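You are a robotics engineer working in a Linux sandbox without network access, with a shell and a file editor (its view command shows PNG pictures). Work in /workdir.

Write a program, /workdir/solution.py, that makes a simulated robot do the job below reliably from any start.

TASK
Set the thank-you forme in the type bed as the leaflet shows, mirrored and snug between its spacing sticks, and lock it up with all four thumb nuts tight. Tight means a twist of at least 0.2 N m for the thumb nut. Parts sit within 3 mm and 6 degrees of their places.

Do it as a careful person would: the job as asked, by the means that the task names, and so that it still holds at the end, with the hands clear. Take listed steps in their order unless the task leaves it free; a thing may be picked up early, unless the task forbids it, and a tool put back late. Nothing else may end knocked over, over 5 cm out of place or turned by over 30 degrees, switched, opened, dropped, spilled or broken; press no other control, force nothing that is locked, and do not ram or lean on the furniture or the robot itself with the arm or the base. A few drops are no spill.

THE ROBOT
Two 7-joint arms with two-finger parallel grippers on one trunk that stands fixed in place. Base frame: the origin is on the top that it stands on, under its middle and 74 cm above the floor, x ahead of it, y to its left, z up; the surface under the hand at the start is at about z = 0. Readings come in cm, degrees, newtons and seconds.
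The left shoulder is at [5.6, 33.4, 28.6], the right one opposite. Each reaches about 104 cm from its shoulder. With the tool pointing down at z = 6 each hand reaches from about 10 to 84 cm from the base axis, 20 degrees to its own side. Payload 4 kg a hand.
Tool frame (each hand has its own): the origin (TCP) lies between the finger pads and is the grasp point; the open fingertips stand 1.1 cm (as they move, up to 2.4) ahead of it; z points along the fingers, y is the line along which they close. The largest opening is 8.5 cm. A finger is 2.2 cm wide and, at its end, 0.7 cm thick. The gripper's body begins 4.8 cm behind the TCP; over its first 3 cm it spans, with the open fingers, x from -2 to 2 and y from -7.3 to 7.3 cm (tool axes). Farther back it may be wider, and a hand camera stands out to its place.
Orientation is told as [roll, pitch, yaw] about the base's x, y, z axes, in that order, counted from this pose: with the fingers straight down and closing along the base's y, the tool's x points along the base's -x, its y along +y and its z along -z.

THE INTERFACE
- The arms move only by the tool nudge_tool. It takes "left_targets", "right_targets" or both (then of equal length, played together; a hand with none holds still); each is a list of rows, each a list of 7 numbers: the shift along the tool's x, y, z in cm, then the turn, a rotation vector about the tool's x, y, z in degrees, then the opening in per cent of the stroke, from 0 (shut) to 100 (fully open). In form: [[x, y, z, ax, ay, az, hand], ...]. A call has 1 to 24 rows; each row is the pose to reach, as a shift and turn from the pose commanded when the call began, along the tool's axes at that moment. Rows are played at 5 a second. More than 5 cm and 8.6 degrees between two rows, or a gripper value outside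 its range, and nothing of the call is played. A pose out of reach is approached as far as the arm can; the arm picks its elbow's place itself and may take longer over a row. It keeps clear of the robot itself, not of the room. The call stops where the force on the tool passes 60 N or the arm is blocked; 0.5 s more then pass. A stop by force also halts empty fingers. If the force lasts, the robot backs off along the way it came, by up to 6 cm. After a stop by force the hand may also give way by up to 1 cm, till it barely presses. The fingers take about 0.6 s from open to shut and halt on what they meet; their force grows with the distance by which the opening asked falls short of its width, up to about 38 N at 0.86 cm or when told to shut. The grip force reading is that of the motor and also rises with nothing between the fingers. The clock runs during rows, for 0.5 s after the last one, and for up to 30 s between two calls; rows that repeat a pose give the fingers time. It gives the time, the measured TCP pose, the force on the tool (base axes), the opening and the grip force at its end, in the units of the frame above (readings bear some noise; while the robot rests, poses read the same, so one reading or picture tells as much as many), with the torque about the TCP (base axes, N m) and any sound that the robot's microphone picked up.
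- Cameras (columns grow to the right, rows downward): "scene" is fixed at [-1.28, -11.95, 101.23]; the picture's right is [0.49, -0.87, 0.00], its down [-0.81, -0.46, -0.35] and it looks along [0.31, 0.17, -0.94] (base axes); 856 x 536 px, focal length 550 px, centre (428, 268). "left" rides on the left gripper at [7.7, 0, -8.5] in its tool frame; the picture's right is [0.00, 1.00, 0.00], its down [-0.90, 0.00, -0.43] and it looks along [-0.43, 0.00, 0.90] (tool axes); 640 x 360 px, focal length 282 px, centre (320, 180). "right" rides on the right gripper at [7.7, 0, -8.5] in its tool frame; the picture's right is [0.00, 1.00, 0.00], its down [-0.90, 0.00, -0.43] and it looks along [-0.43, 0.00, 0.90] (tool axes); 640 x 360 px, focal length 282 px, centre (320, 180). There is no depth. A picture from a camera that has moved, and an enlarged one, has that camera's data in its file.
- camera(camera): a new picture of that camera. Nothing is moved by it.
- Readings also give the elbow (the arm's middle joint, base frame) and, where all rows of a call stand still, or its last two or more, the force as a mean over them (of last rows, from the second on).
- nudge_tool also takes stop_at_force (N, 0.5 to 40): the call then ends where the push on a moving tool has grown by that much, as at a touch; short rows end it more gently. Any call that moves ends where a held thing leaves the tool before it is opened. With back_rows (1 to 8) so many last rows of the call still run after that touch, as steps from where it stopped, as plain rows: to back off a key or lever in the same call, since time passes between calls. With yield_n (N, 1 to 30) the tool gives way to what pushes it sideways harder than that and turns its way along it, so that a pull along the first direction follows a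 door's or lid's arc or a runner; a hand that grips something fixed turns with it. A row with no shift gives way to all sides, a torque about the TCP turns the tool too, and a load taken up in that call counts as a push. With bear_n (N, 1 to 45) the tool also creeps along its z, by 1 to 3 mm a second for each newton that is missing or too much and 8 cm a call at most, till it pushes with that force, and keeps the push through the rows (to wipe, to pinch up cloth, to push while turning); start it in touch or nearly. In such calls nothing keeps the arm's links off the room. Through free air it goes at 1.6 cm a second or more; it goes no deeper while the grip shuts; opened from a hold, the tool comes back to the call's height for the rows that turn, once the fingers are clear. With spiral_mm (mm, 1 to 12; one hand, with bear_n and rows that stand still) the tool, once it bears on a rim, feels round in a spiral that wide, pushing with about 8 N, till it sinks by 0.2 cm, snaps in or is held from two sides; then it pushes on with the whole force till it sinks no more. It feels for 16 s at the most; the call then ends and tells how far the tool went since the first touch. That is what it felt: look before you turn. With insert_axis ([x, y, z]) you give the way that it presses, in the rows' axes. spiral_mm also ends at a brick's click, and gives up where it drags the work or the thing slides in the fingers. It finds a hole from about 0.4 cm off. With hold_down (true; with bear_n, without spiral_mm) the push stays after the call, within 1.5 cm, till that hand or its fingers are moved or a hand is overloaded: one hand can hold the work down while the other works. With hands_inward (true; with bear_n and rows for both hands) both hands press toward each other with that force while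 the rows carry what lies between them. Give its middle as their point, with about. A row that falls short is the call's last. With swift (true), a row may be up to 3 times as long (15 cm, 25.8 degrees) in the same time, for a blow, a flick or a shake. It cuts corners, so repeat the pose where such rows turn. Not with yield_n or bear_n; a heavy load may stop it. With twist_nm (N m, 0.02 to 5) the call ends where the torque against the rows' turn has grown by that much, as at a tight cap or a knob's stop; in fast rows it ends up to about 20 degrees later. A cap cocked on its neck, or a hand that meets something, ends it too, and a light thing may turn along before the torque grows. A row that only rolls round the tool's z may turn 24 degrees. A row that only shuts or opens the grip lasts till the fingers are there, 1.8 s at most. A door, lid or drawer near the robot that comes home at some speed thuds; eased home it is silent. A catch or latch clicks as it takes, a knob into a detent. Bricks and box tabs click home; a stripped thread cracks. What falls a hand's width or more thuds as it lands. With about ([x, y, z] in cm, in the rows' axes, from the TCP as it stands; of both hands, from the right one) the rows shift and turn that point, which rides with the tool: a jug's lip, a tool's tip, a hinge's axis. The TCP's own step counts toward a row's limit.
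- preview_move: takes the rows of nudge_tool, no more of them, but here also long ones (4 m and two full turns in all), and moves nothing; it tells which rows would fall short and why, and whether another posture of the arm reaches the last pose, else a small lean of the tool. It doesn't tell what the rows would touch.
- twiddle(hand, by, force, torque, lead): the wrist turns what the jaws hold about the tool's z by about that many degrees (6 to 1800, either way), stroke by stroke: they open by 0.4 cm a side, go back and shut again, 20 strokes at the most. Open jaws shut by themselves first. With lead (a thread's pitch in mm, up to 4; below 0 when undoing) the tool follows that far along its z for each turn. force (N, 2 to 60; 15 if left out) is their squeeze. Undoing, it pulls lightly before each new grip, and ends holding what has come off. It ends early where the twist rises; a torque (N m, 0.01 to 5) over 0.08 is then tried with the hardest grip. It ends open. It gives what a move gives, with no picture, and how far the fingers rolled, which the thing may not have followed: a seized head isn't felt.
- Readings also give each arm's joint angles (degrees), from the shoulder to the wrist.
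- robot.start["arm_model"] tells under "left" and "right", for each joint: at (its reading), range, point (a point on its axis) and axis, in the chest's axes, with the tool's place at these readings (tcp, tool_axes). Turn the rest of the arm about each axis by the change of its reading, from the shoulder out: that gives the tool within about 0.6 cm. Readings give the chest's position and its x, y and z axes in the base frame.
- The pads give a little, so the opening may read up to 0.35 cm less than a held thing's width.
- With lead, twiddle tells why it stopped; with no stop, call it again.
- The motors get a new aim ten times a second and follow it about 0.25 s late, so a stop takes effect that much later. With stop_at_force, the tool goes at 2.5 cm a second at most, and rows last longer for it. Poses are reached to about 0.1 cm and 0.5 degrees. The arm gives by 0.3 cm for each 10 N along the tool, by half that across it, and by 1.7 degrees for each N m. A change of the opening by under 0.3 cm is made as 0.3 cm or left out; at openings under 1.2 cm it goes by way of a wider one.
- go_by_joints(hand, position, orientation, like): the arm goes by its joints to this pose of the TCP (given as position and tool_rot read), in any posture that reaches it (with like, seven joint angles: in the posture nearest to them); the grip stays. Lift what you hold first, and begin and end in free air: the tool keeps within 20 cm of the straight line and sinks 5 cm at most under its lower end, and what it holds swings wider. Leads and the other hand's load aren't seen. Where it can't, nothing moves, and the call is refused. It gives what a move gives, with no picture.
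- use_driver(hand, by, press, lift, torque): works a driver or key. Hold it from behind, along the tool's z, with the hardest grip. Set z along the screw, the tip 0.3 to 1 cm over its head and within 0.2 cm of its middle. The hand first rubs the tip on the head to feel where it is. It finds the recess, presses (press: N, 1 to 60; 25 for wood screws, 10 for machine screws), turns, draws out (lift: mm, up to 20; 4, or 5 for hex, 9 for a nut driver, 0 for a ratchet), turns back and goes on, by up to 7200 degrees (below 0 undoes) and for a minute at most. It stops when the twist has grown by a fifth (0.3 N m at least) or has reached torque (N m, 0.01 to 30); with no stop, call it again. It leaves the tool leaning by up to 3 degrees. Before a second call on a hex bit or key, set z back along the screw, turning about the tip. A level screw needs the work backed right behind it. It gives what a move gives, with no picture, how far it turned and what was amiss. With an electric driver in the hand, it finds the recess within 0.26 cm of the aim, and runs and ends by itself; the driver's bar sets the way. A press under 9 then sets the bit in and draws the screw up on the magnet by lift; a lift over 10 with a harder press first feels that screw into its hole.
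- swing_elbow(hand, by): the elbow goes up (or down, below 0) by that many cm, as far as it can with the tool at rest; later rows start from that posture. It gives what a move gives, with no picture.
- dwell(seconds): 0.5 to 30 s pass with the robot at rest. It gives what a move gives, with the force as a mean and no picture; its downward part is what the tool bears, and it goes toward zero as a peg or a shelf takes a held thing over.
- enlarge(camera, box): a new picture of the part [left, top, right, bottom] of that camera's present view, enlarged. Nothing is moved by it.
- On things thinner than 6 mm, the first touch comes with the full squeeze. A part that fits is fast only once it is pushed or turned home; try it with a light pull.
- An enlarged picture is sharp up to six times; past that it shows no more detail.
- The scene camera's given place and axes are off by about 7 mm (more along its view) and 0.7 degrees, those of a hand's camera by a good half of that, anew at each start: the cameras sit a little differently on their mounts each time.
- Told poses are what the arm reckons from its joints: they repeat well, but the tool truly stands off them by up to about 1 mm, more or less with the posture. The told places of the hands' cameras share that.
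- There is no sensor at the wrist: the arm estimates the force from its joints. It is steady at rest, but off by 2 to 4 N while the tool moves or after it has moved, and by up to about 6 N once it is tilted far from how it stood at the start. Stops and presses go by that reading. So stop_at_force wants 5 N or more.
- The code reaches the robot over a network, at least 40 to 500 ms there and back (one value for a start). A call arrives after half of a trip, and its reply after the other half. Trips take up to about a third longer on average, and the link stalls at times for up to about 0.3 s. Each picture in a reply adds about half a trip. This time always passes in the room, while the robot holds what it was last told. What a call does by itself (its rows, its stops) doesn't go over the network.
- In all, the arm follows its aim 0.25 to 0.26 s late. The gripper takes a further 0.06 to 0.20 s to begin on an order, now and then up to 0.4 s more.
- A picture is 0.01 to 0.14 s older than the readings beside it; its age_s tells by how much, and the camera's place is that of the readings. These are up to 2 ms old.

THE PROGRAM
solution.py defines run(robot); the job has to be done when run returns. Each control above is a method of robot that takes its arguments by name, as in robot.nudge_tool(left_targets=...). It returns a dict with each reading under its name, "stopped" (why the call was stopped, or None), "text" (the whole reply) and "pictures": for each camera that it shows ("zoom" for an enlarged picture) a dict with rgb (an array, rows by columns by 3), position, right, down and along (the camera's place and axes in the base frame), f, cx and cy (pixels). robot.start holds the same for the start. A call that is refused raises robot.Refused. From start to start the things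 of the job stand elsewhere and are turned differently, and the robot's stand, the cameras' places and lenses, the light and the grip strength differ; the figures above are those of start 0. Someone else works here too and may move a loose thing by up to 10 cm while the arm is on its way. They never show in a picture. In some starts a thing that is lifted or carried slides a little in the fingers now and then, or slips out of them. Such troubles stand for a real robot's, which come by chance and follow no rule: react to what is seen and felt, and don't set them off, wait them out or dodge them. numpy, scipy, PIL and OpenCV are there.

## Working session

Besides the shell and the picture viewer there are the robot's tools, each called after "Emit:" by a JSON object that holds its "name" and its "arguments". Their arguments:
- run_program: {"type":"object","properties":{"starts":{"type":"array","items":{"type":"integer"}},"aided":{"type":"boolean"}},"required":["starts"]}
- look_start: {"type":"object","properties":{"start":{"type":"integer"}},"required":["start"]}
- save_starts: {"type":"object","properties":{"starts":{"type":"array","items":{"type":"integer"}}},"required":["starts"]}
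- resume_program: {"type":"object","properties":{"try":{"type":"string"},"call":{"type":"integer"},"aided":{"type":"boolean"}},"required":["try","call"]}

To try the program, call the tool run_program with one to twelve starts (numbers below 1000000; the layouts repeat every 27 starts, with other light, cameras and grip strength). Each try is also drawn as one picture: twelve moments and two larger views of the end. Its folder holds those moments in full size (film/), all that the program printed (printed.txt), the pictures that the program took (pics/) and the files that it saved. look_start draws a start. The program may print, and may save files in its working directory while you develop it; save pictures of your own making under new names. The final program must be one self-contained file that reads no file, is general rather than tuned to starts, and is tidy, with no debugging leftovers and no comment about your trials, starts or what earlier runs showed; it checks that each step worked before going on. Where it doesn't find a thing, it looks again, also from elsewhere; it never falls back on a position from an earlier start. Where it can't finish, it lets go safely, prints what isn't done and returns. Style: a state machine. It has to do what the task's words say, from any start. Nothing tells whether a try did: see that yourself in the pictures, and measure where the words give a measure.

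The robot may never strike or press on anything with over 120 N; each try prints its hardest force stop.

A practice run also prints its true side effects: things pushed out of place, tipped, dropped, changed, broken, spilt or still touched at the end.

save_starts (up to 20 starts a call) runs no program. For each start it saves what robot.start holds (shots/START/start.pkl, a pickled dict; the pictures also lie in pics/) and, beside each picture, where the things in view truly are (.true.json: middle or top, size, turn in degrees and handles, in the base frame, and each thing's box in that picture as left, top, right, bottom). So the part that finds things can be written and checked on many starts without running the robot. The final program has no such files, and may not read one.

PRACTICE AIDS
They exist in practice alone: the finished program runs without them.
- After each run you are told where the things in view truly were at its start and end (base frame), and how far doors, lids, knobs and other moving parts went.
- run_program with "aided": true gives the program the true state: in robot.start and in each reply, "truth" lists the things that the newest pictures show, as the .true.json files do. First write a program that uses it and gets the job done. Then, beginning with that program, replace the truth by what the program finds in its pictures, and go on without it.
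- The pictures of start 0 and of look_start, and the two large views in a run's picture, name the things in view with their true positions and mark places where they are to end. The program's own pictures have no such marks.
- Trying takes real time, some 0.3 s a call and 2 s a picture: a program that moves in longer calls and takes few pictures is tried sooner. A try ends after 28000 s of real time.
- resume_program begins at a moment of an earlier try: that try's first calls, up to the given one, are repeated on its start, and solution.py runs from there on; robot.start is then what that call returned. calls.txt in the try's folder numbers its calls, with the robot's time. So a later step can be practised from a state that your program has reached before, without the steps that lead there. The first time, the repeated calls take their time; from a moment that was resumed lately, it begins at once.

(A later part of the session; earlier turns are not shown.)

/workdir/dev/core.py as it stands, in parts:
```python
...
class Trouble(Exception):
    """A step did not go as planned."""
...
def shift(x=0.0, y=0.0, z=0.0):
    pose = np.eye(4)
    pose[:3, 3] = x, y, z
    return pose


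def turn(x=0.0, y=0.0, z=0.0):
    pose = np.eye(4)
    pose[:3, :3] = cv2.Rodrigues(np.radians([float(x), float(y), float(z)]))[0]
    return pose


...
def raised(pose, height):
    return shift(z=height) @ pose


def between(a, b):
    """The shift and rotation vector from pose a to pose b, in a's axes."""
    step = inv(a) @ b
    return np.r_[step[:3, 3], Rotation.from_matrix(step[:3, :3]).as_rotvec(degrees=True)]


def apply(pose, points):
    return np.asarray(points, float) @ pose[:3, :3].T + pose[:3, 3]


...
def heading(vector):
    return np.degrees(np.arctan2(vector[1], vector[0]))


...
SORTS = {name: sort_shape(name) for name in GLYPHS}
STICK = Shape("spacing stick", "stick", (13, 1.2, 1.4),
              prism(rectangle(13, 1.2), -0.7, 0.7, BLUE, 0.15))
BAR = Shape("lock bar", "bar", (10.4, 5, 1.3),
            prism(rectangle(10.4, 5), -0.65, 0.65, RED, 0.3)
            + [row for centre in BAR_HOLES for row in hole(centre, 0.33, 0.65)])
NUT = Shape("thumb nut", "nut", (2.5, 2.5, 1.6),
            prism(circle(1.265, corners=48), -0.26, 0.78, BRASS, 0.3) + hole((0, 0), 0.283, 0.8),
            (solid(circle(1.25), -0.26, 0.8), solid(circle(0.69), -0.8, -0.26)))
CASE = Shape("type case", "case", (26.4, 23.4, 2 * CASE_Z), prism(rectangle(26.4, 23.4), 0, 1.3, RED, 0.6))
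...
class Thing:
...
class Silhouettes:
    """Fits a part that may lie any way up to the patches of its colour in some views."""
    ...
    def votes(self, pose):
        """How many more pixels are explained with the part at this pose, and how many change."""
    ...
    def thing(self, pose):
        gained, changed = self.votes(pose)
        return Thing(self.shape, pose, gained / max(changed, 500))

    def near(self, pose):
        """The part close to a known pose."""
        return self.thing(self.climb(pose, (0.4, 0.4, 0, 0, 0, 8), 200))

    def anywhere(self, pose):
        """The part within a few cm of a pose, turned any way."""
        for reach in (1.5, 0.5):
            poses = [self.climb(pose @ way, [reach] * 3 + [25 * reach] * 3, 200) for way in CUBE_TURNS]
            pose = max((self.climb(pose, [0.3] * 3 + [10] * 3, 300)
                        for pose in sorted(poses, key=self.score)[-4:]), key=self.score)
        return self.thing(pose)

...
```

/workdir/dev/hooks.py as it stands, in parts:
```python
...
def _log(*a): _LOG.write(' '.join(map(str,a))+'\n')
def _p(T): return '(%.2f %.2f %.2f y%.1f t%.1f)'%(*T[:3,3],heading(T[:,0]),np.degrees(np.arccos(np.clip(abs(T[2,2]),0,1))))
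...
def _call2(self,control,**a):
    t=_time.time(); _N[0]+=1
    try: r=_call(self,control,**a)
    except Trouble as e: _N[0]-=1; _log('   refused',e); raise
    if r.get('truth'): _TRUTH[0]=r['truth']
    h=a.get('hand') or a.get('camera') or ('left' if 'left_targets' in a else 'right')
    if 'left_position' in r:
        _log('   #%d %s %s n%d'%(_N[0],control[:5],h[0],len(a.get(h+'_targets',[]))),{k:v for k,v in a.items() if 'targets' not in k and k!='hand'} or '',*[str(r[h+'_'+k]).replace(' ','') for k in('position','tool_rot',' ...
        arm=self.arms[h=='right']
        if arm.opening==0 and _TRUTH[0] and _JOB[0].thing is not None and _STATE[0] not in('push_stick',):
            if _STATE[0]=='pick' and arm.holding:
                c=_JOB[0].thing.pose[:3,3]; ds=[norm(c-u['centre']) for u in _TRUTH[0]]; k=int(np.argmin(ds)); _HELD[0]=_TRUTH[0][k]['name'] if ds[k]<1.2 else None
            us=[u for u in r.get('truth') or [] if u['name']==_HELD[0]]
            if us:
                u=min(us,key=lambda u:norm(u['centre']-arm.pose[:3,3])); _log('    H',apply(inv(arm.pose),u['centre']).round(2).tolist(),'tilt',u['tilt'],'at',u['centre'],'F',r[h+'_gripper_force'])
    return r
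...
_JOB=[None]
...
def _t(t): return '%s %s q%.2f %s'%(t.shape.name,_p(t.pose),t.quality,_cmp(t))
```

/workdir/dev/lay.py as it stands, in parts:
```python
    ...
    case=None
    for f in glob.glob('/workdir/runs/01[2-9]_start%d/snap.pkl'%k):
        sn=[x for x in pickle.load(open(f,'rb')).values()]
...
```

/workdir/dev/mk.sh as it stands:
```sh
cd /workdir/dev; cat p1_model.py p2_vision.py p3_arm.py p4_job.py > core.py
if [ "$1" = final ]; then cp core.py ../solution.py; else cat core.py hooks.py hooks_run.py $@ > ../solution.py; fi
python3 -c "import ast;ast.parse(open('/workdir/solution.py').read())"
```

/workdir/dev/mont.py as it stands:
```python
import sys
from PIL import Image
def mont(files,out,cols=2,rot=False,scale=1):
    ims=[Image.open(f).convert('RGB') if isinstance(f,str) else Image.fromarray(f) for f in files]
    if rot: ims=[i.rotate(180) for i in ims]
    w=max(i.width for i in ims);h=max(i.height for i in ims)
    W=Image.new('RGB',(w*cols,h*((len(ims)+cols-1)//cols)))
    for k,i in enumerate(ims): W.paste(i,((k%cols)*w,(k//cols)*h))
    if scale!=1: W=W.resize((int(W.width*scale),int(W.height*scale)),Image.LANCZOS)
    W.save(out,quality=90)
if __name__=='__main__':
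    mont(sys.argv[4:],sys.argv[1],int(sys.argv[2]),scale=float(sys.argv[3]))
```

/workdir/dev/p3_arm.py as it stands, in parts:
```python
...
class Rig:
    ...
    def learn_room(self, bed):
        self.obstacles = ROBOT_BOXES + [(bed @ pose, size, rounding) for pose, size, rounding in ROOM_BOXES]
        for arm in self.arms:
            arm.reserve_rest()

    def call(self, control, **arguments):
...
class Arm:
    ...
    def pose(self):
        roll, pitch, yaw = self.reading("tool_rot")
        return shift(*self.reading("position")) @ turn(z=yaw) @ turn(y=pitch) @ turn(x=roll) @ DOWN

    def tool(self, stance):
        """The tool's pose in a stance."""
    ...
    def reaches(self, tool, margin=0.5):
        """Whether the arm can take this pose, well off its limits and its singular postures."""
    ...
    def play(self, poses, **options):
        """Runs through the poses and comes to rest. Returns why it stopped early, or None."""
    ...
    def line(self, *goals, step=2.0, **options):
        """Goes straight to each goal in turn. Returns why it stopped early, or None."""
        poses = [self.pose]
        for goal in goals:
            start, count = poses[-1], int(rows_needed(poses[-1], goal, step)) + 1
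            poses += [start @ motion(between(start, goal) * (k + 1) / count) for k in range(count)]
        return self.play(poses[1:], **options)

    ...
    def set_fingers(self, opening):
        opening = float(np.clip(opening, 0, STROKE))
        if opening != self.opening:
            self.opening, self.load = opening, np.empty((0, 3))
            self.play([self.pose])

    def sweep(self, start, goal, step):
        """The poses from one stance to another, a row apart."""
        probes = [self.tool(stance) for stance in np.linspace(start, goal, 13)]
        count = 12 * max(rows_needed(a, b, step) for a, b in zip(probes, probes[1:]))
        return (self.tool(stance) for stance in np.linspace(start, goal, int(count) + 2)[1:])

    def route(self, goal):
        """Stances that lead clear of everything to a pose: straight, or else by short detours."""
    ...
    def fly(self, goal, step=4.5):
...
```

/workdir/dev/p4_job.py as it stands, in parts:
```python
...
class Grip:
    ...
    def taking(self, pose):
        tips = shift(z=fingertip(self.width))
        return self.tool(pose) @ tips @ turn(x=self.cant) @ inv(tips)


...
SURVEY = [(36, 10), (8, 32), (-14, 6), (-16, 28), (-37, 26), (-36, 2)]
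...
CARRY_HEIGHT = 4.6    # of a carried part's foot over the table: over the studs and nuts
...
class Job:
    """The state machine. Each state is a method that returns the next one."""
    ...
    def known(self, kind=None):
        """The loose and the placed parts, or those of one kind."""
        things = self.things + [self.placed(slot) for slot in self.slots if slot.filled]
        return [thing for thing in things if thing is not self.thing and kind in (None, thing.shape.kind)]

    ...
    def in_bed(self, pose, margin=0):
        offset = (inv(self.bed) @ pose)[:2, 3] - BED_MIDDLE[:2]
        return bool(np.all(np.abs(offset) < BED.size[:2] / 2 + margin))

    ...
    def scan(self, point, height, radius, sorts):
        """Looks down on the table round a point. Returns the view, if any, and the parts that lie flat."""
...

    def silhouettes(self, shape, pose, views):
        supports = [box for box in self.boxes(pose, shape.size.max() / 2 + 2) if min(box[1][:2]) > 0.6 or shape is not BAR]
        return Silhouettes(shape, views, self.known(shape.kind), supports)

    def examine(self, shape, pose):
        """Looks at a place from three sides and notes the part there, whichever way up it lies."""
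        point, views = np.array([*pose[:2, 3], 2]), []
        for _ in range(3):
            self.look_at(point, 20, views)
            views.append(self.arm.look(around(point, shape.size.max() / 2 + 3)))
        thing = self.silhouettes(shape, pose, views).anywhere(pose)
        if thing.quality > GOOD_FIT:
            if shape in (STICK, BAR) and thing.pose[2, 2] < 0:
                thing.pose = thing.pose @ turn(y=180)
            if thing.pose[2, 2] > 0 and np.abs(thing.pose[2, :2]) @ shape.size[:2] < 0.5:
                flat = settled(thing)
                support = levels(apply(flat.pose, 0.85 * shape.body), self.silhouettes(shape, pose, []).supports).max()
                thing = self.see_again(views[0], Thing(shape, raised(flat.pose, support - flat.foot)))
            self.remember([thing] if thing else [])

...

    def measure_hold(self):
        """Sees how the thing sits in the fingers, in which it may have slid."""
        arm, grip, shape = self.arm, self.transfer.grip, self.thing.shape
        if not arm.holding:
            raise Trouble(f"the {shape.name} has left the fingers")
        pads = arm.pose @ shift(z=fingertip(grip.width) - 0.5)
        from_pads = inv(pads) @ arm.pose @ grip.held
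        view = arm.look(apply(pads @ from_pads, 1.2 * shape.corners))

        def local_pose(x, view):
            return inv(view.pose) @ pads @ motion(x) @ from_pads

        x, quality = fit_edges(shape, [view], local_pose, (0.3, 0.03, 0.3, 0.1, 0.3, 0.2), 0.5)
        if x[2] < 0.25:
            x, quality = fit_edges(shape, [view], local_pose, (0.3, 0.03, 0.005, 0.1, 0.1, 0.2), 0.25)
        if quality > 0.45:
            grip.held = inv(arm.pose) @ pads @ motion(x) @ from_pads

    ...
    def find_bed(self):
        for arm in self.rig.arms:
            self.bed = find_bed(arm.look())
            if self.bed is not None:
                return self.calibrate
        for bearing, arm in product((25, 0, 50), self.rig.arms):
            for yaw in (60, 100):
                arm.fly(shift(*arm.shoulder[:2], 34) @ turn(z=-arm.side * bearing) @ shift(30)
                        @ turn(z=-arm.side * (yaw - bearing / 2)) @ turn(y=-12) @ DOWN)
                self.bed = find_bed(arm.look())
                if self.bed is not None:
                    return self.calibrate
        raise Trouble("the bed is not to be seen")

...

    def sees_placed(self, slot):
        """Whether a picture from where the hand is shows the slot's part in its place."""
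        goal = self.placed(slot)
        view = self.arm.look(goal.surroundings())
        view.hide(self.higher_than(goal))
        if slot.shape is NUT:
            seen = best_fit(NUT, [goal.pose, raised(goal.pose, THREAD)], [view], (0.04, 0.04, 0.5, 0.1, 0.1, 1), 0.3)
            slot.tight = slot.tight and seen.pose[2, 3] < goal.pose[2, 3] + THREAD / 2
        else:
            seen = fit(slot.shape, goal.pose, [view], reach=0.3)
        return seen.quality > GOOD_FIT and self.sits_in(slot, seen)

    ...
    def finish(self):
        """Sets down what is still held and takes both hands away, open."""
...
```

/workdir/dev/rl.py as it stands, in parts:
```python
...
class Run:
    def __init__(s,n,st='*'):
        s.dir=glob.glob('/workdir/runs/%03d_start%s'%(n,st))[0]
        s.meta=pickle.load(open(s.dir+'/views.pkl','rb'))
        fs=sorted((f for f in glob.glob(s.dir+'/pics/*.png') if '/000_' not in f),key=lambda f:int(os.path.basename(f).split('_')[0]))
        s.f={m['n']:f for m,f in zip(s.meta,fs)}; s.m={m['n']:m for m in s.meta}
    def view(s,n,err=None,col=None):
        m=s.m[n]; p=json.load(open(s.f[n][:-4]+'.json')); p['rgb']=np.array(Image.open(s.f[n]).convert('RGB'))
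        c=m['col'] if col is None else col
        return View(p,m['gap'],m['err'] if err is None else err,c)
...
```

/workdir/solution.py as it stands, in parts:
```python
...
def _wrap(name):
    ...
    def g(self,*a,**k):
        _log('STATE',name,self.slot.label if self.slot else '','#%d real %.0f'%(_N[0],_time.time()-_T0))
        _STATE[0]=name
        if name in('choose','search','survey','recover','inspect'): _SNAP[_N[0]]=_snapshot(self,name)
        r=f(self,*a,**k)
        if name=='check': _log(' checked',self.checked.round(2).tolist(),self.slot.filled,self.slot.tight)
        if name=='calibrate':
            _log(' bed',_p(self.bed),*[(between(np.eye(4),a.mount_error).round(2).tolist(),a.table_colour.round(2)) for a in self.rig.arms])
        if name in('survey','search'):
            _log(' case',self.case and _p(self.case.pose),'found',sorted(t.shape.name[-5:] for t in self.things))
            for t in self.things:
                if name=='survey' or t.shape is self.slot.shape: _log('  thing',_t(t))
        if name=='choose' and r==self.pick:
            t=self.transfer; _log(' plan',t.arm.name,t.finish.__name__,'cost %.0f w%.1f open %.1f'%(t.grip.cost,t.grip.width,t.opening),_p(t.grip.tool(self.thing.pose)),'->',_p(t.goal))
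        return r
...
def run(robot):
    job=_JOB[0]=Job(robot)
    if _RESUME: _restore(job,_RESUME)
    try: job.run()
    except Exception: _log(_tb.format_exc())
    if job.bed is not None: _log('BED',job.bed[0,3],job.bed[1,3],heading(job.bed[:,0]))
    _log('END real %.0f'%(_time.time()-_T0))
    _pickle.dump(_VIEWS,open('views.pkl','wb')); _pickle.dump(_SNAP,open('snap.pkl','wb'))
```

```bash
sleep 60; cat /tmp/a.txt /tmp/b.txt; pgrep -f mc3.py
```

```text
1 [4, 3, 4, 4, 3, 4, 4, 3, 4, 5, 3, 4, 4, 1, 1, 3, 4, 5, 5] [] t201 worst 38
3 [5, 3, 1, 3, 4, 3, 5, 4, 3, 6, 4, 4, 5, 1, 1, 4, 4, 5, 6] [] t240 worst 19
5 [4, 3, 5, 2, 2, 3, 4, 3, 4, 4, 3, 4, 4, 2, 2, 3, 4, 4, 4] ['DRAG[46. 44.]'] t119 worst 11
13 [4, 3, 3, 5, 4, 3, 4, 3, 3, 3, 3, 3, 4, 1, 1, 3, 4, 4, 6] [] t173 worst 23
15 [4, 5, 4, 3, 4, 5, 4, 3, 3, 3, 2, 3, 5, 1, 1, 5, 4, 5, 2] [] t317 worst 34
```

```bash
cd /workdir/dev && grep -E -A1 "look (left|right)" ../runs/012_start0/log.txt | grep -B1 "^ seen" | grep -v "^--" | paste - - | cut -c1-150 | head -12; grep -n -A60 "PRINT carry" ../runs/012_start2/log.txt | grep -E "look|STATE|thing|seen" | cut -c1-140 | head -40
```

```text
   #73 look right f356	 seen spacing stick (39.21 -15.17 0.69 y74.7 t0.0) q0.91 ~spacing d(-0.09 -0.27 -0.01) y-0 tilt0
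   #98 look right f839	 seen T (33.34 30.68 1.66 y91.0 t0.0) q0.93 ~t type d(0.04 -0.12 -0.04) y-0 tilt0
   #110 look right f882	 seen T (42.26 -2.28 2.16 y90.0 t0.0) q0.92 ~t type d(-0.04 -0.08 -0.04) y0 tilt0
   #122 look left f758	 seen H (40.14 42.85 1.67 y-89.1 t0.0) q0.90 ~h type d(0.04 -0.05 -0.03) y-0 tilt0
   #135 look left f791	 seen H (42.29 0.35 2.16 y89.9 t0.0) q0.80 ~h type d(-0.01 -0.05 -0.04) y-0 tilt0
   #148 look right f798	 seen A (26.45 24.53 1.67 y93.8 t0.0) q0.92 ~a type d(0.05 -0.17 -0.03) y-0 tilt0
   #161 look right f831	 seen A (42.33 3.15 2.17 y90.1 t0.0) q0.93 ~a type d(0.03 -0.15 -0.03) y0 tilt0
   #171 look right f838	 seen N (26.25 36.58 1.67 y91.0 t0.0) q0.91 ~n type d(0.05 -0.12 -0.03) y-0 tilt0
   #183 look right f852	 seen N (42.27 5.69 2.17 y89.9 t0.0) q0.90 ~n type d(-0.03 -0.11 -0.03) y-0 tilt0
   #193 look right f811	 seen K (40.44 24.78 1.67 y-91.1 t0.0) q0.91 ~k type d(0.04 -0.12 -0.03) y-0 tilt0
   #208 look right f843	 seen K (42.24 8.04 2.17 y89.4 t0.0) q0.85 ~k type d(0.04 -0.16 -0.03) y-1 tilt0
   #218 look right f358	 seen spacing stick (29.65 -19.15 0.69 y102.2 t0.0) q0.94 ~spacing d(-0.05 -0.05 -0.01) y0 tilt0
975:PRINT carry: stopped in row 5 (right hand): the held thing left the tool; the commanded pose is now the measured one
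976-STATE recover thumb nut 3 #505 real 1388
980-STATE search thumb nut 3 #507 real 1391
982-   #509 look right f306
984-   #511 look right f306
986-   #513 look right f310
988-  thing thumb nut (23.22 -10.87 0.80 y62.6 t0.0) q0.97 
989-STATE choose thumb nut 3 #513 real 1396
991-STATE pick thumb nut 3 #513 real 1396
994-   #516 look right f902
995- seen thumb nut (23.26 -10.79 0.80 y62.6 t0.0) q0.95 
998-STATE carry thumb nut 3 #518 real 1402
1001-   #521 look right f1035
1005-STATE start_nut thumb nut 3 #521 real 1410
1006-   #522 look right f286
1007-  fit look_at_bed bed [0.07, 0.06, 0.02, -0.0, -0.0, -0.04] q0.46
1012-STATE check thumb nut 3 #526 real 1421
1013-   #527 look right f339
1014-  fit look_at_bed bed [-0.04, 0.0, 0.03, -0.0, -0.0, -0.02] q0.88
1015-   #528 look right f939
1019-STATE choose thumb nut 3 #528 real 1423
1020-STATE tighten thumb nut 3 #528 real 1423
1028-STATE check thumb nut 3 #535 real 1744
1029-   #536 look right f340
1030-  fit look_at_bed bed [-0.0, -0.05, 0.05, 0.0, -0.0, -0.02] q0.80
1031-   #537 look right f966
1035-STATE choose thumb nut 4 #537 real 1745
```

```bash
cd /workdir/dev && cat > hooks_run.py <<'EOF'
_T0=_time.time(); _EXAM=[]; _INJECT=[0]; _SKIP=[False]
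def print(*a): _log('PRINT',*a)
def _snapshot(j,name):
    L=lambda a:None if a is None else np.asarray(a).tolist()
    return dict(state=name,bed=L(j.bed),case=j.case and L(j.case.pose),arm=j.arm.name,arms=[(a.opening,a.parked,L(a.mount_error),L(a.table_colour)) for a in j.rig.arms],
        slots=[(bool(s.filled),bool(s.tight),bool(s.doubted)) for s in j.slots],slot=j.slot and j.slots.index(j.slot),things=[(t.shape.name,L(t.pose)) for t in j.things],
        missing=j.missing and (j.missing[0].name,L(j.missing[1])),jammed=bool(j.jammed))
def _restore(j,s,look=True):
    A=lambda a:None if a is None else np.array(a)
    SH={x.name:x for x in [*SORTS.values(),STICK,BAR,NUT]}
    j.bed=A(s['bed']); j.case=s['case'] and Thing(CASE,A(s['case'])); j.arm=j.rig.arms[s['arm']=='right']
    j.rig.learn_room(j.bed)
    for a,(o,p,m,c) in zip(j.rig.arms,s['arms']): a.opening,a.parked,a.mount_error,a.table_colour=o,p,A(m),A(c)
    for x,v in zip(j.slots,s['slots']): x.filled,x.tight,x.doubted=v
    j.slot=None if s['slot'] is None else j.slots[s['slot']]; j.things=[Thing(SH[n],A(p)) for n,p in s['things']]
    j.missing=s['missing'] and (SH[s['missing'][0]],A(s['missing'][1])); j.jammed=s['jammed']
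    def first():
        for spot in SURVEY[1:4]: j.scan(apply(j.bed,(*spot,0)),34,30,False)
        del j.find_bed
        return getattr(j,s['state'])
    j.find_bed=first
_RESUME=None
def _dump():
    _pickle.dump(_VIEWS,open('views.pkl','wb')); _pickle.dump(_SNAP,open('snap.pkl','wb')); _pickle.dump(_EXAM,open('exam.pkl','wb'))
_carry=Job.carry; _DROPPED=set(); _RNG=[None]
def _carry2(self):
    rng=_RNG[0]
    if self.slot not in _DROPPED and self.in_bed(self.transfer.goal):
        _DROPPED.add(self.slot)
        if rng.random()<_INJECT[0]:
            arm,shape,grip=self.arm,self.thing.shape,self.transfer.grip; goal=Thing(shape,self.transfer.goal)
            arm.load=apply(grip.held,shape.corners); arm.line(raised(arm.pose,CARRY_HEIGHT-self.thing.foot),step=1.2)
            way=arm.route(raised(grip.tool(goal.pose),CARRY_HEIGHT-goal.foot)); poses=[p for a,b in zip(way,way[1:]) for p in arm.sweep(a,b,2.5)]
            u=min(1,rng.uniform(0,1.15)); arm.play(poses[:max(1,int(u*len(poses)))])
            tumble=rng.random()<0.5 and shape is not BAR and not self.in_bed(arm.pose,3)
            if tumble:
                for a in (50,-50,40,-40):
                    p=raised(arm.pose@(turn(x=a) if shape is STICK else turn(y=a)),1.5)
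                    if arm.reaches(p,2): arm.fly(p); break
            arm.set_fingers(grip.width+1.2); self.rig.call('dwell',seconds=0.5); arm.set_fingers(0)
            _log('INJECTED',self.slot.label,'u%.2f'%u,'tumble',tumble,'bed',(inv(self.bed)@arm.pose)[:2,3].round(1))
            raise Trouble('injected drop')
    return _carry(self)
Job.carry=_carry2
_tighten=Job.tighten
def _tighten2(self):
    if not _SKIP[0]: return _tighten(self)
    self.slot.tight=True
    return self.accept
Job.tighten=_tighten2
def _wrap(name):
    f=getattr(Job,name)
    def g(self,*a,**k):
        _log('STATE',name,self.slot.label if self.slot else '','#%d real %.0f'%(_N[0],_time.time()-_T0))
        _STATE[0]=name
        if name in('choose','search','survey','inspect'): _SNAP[_N[0]]=_snapshot(self,name)
        if name=='accept': _dump()
        if _time.time()-_T0>_LIMIT: raise RuntimeError('development time limit')
        r=f(self,*a,**k)
        if name=='calibrate':
            _log(' bed',_p(self.bed),*[(between(np.eye(4),a.mount_error).round(2).tolist(),a.table_colour.round(2)) for a in self.rig.arms])
        if name in('survey','search'):
            _log(' case',self.case and _p(self.case.pose),'found',sorted(t.shape.name[-5:] for t in self.things))
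            for t in self.things:
                if name=='survey' or t.shape is self.missing[0]: _log('  thing',_t(t))
        if name=='choose' and r==self.approach:
            t=self.transfer; _log(' plan',self.thing.shape.name,t.arm.name,t.finish.__name__,'cost %.0f w%.1f open %.1f'%(t.grip.cost,t.grip.width,t.opening),_p(t.grip.taking(self.thing.pose)),'->',_p(t.goal),'lean',_p(t.grip.tool(t.goal))[-6:])
        return r
    g.__name__=name; setattr(Job,name,g)
_LIMIT=4200
for _n in 'find_bed calibrate survey choose search approach pick carry put_down drag slide_sort push_stick tamp lay_bar start_nut tighten check accept inspect recover finish'.split():
    _wrap(_n)
_fe=fit_edges
def fit_edges(shape,views,lp,spread,reach):
    import sys
    x,q=_fe(shape,views,lp,spread,reach); f=sys._getframe(1); names=[]
    while f and len(names)<5: names.append(f.f_code.co_name); f=f.f_back
    who=[n for n in names if n in('measure_hold','calibrate','look_at_bed','sees_placed')]
    if who: _log('  fit',who[0],shape.name,np.round(x,2).tolist(),'q%.2f'%q)
    return x,q
_sa=Job.see_again
def _sa2(self,view,thing):
    r=_sa(self,view,thing); _log(' seen',r and _t(r)); return r
Job.see_again=_sa2
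_mh=Job.measure_hold
def _mh2(self):
    _mh(self); _log(' hold',_t(Thing(self.thing.shape,self.arm.pose@self.transfer.grip.held)))
Job.measure_hold=_mh2
def _wrap_sil(name):
    f=getattr(Silhouettes,name)
    def g(self,pose):
        t0=_time.time(); r=f(self,pose); j=_JOB[0]
        _log(' silhouette',name,[v.n for v in self.views],'from',_p(pose),'->',_t(r),'up',r.pose[2,:3].round(2),'%.0fs'%(_time.time()-t0))
        _EXAM.append(dict(how=name,shape=self.shape.name,pose=pose,views=[v.n for v in self.views],known=[(t.shape.name,t.pose) for t in j.known()],supports=self.supports,result=r.pose,q=r.quality,truth=_TRUTH[0]))
        return r
    setattr(Silhouettes,name,g)
_wrap_sil('near'); _wrap_sil('anywhere')
def _setup(robot): pass
def run(robot):
    job=_JOB[0]=Job(robot)
    _RNG[0]=np.random.default_rng(int(abs(sum(robot.start['left_position']))*100)+int(_T0)//3600)
    _setup(robot)
    if _RESUME: _restore(job,_RESUME)
    try: job.run()
    except Exception: _log(_tb.format_exc())
    if job.bed is not None: _log('BED',job.bed[0,3],job.bed[1,3],heading(job.bed[:,0]))
    _log('END real %.0f'%(_time.time()-_T0))
    _dump()
EOF
cat > mkinj.py <<'EOF'
# usage: mkinj.py prob start start ...  -> x_inj.py
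import sys,pickle
S=[pickle.load(open('/workdir/shots/%s/start.pkl'%k,'rb')) for k in sys.argv[2:]]
open('x_inj.py','w').write('''
def _setup(robot):
    if any(norm(np.subtract(p,robot.start['left_position']+robot.start['right_position']))<0.3 for p in %r): _INJECT[0]=%s; _SKIP[0]=True; _log('INJECTING')
'''%([list(s['left_position'])+list(s['right_position']) for s in S],sys.argv[1]))
EOF
python3 mkinj.py 0.4 0 2 3 5 6 9; cat x_inj.py | cut -c1-400; sed -i "s/_STATE\[0\] not in('push_stick',)/_STATE[0] not in('push_stick','tamp','drag')/" hooks.py; sh mk.sh x_inj.py
cat > t1.py <<'EOF'
from rl import *
import time
R=Run(12,0)
for n,sh,p in [(110,SORTS['T'],shift(42.26,-2.28,2.16)@turn(z=90)),(218,STICK,shift(29.65,-19.15,.69)@turn(z=102))]:
    v=R.view(n); S=Silhouettes(sh,[v],[],[(shift(*p[:2,3]),(30,30,2))] if n==110 else []); t0=time.time()
    print(S.thing(p).quality, S.votes(p))
    t=S.near(shift(.3,.2)@p); print('near',between(p,t.pose).round(2),t.quality,time.time()-t0)
    t=S.anywhere(shift(1,.5)@p@turn(z=30)); print('any',between(p,t.pose).round(2),t.quality,time.time()-t0)
EOF
python3 t1.py
```

```text
def _setup(robot):
    if any(norm(np.subtract(p,robot.start['left_position']+robot.start['right_position']))<0.3 for p in [[45.51, 29.76, 24.17, 44.2, -12.7, 31.32], [39.84, 48.45, 29.36, 37.11, 6.2, 33.58], [45.66, 58.33, 26.0, 37.14, 5.73, 26.99], [49.24, 57.26, 25.25, 37.63, 0.76, 29.32], [44.4, 60.76, 25.18, 37.54, 1.99, 28.25], [42.44, 46.13, 33.88, 37.24, 5.44, 32.25]]): _INJECT[0]=0.4; _SKIP[0]=True; _log('I
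0.9715499357897857 (19670, 20246)
near [ 0.02  0.01  0.    0.    0.   -0.17] 0.9845605700712589 0.09904932975769043
any [ 0.09 -0.07  0.11 -4.19 -0.02  2.11] 0.9850456108867953 5.161319255828857
0.7306381478434598 (6217, 8509)
near [-0.16  0.02  0.    0.    0.    0.35] 0.7503863069059789 0.06853008270263672
any [-1.2000e-01 -1.0000e-02  2.0000e-02 -1.7923e+02 -1.4600e+00 -1.0000e-02] 0.7497326203208556 2.7804110050201416
```

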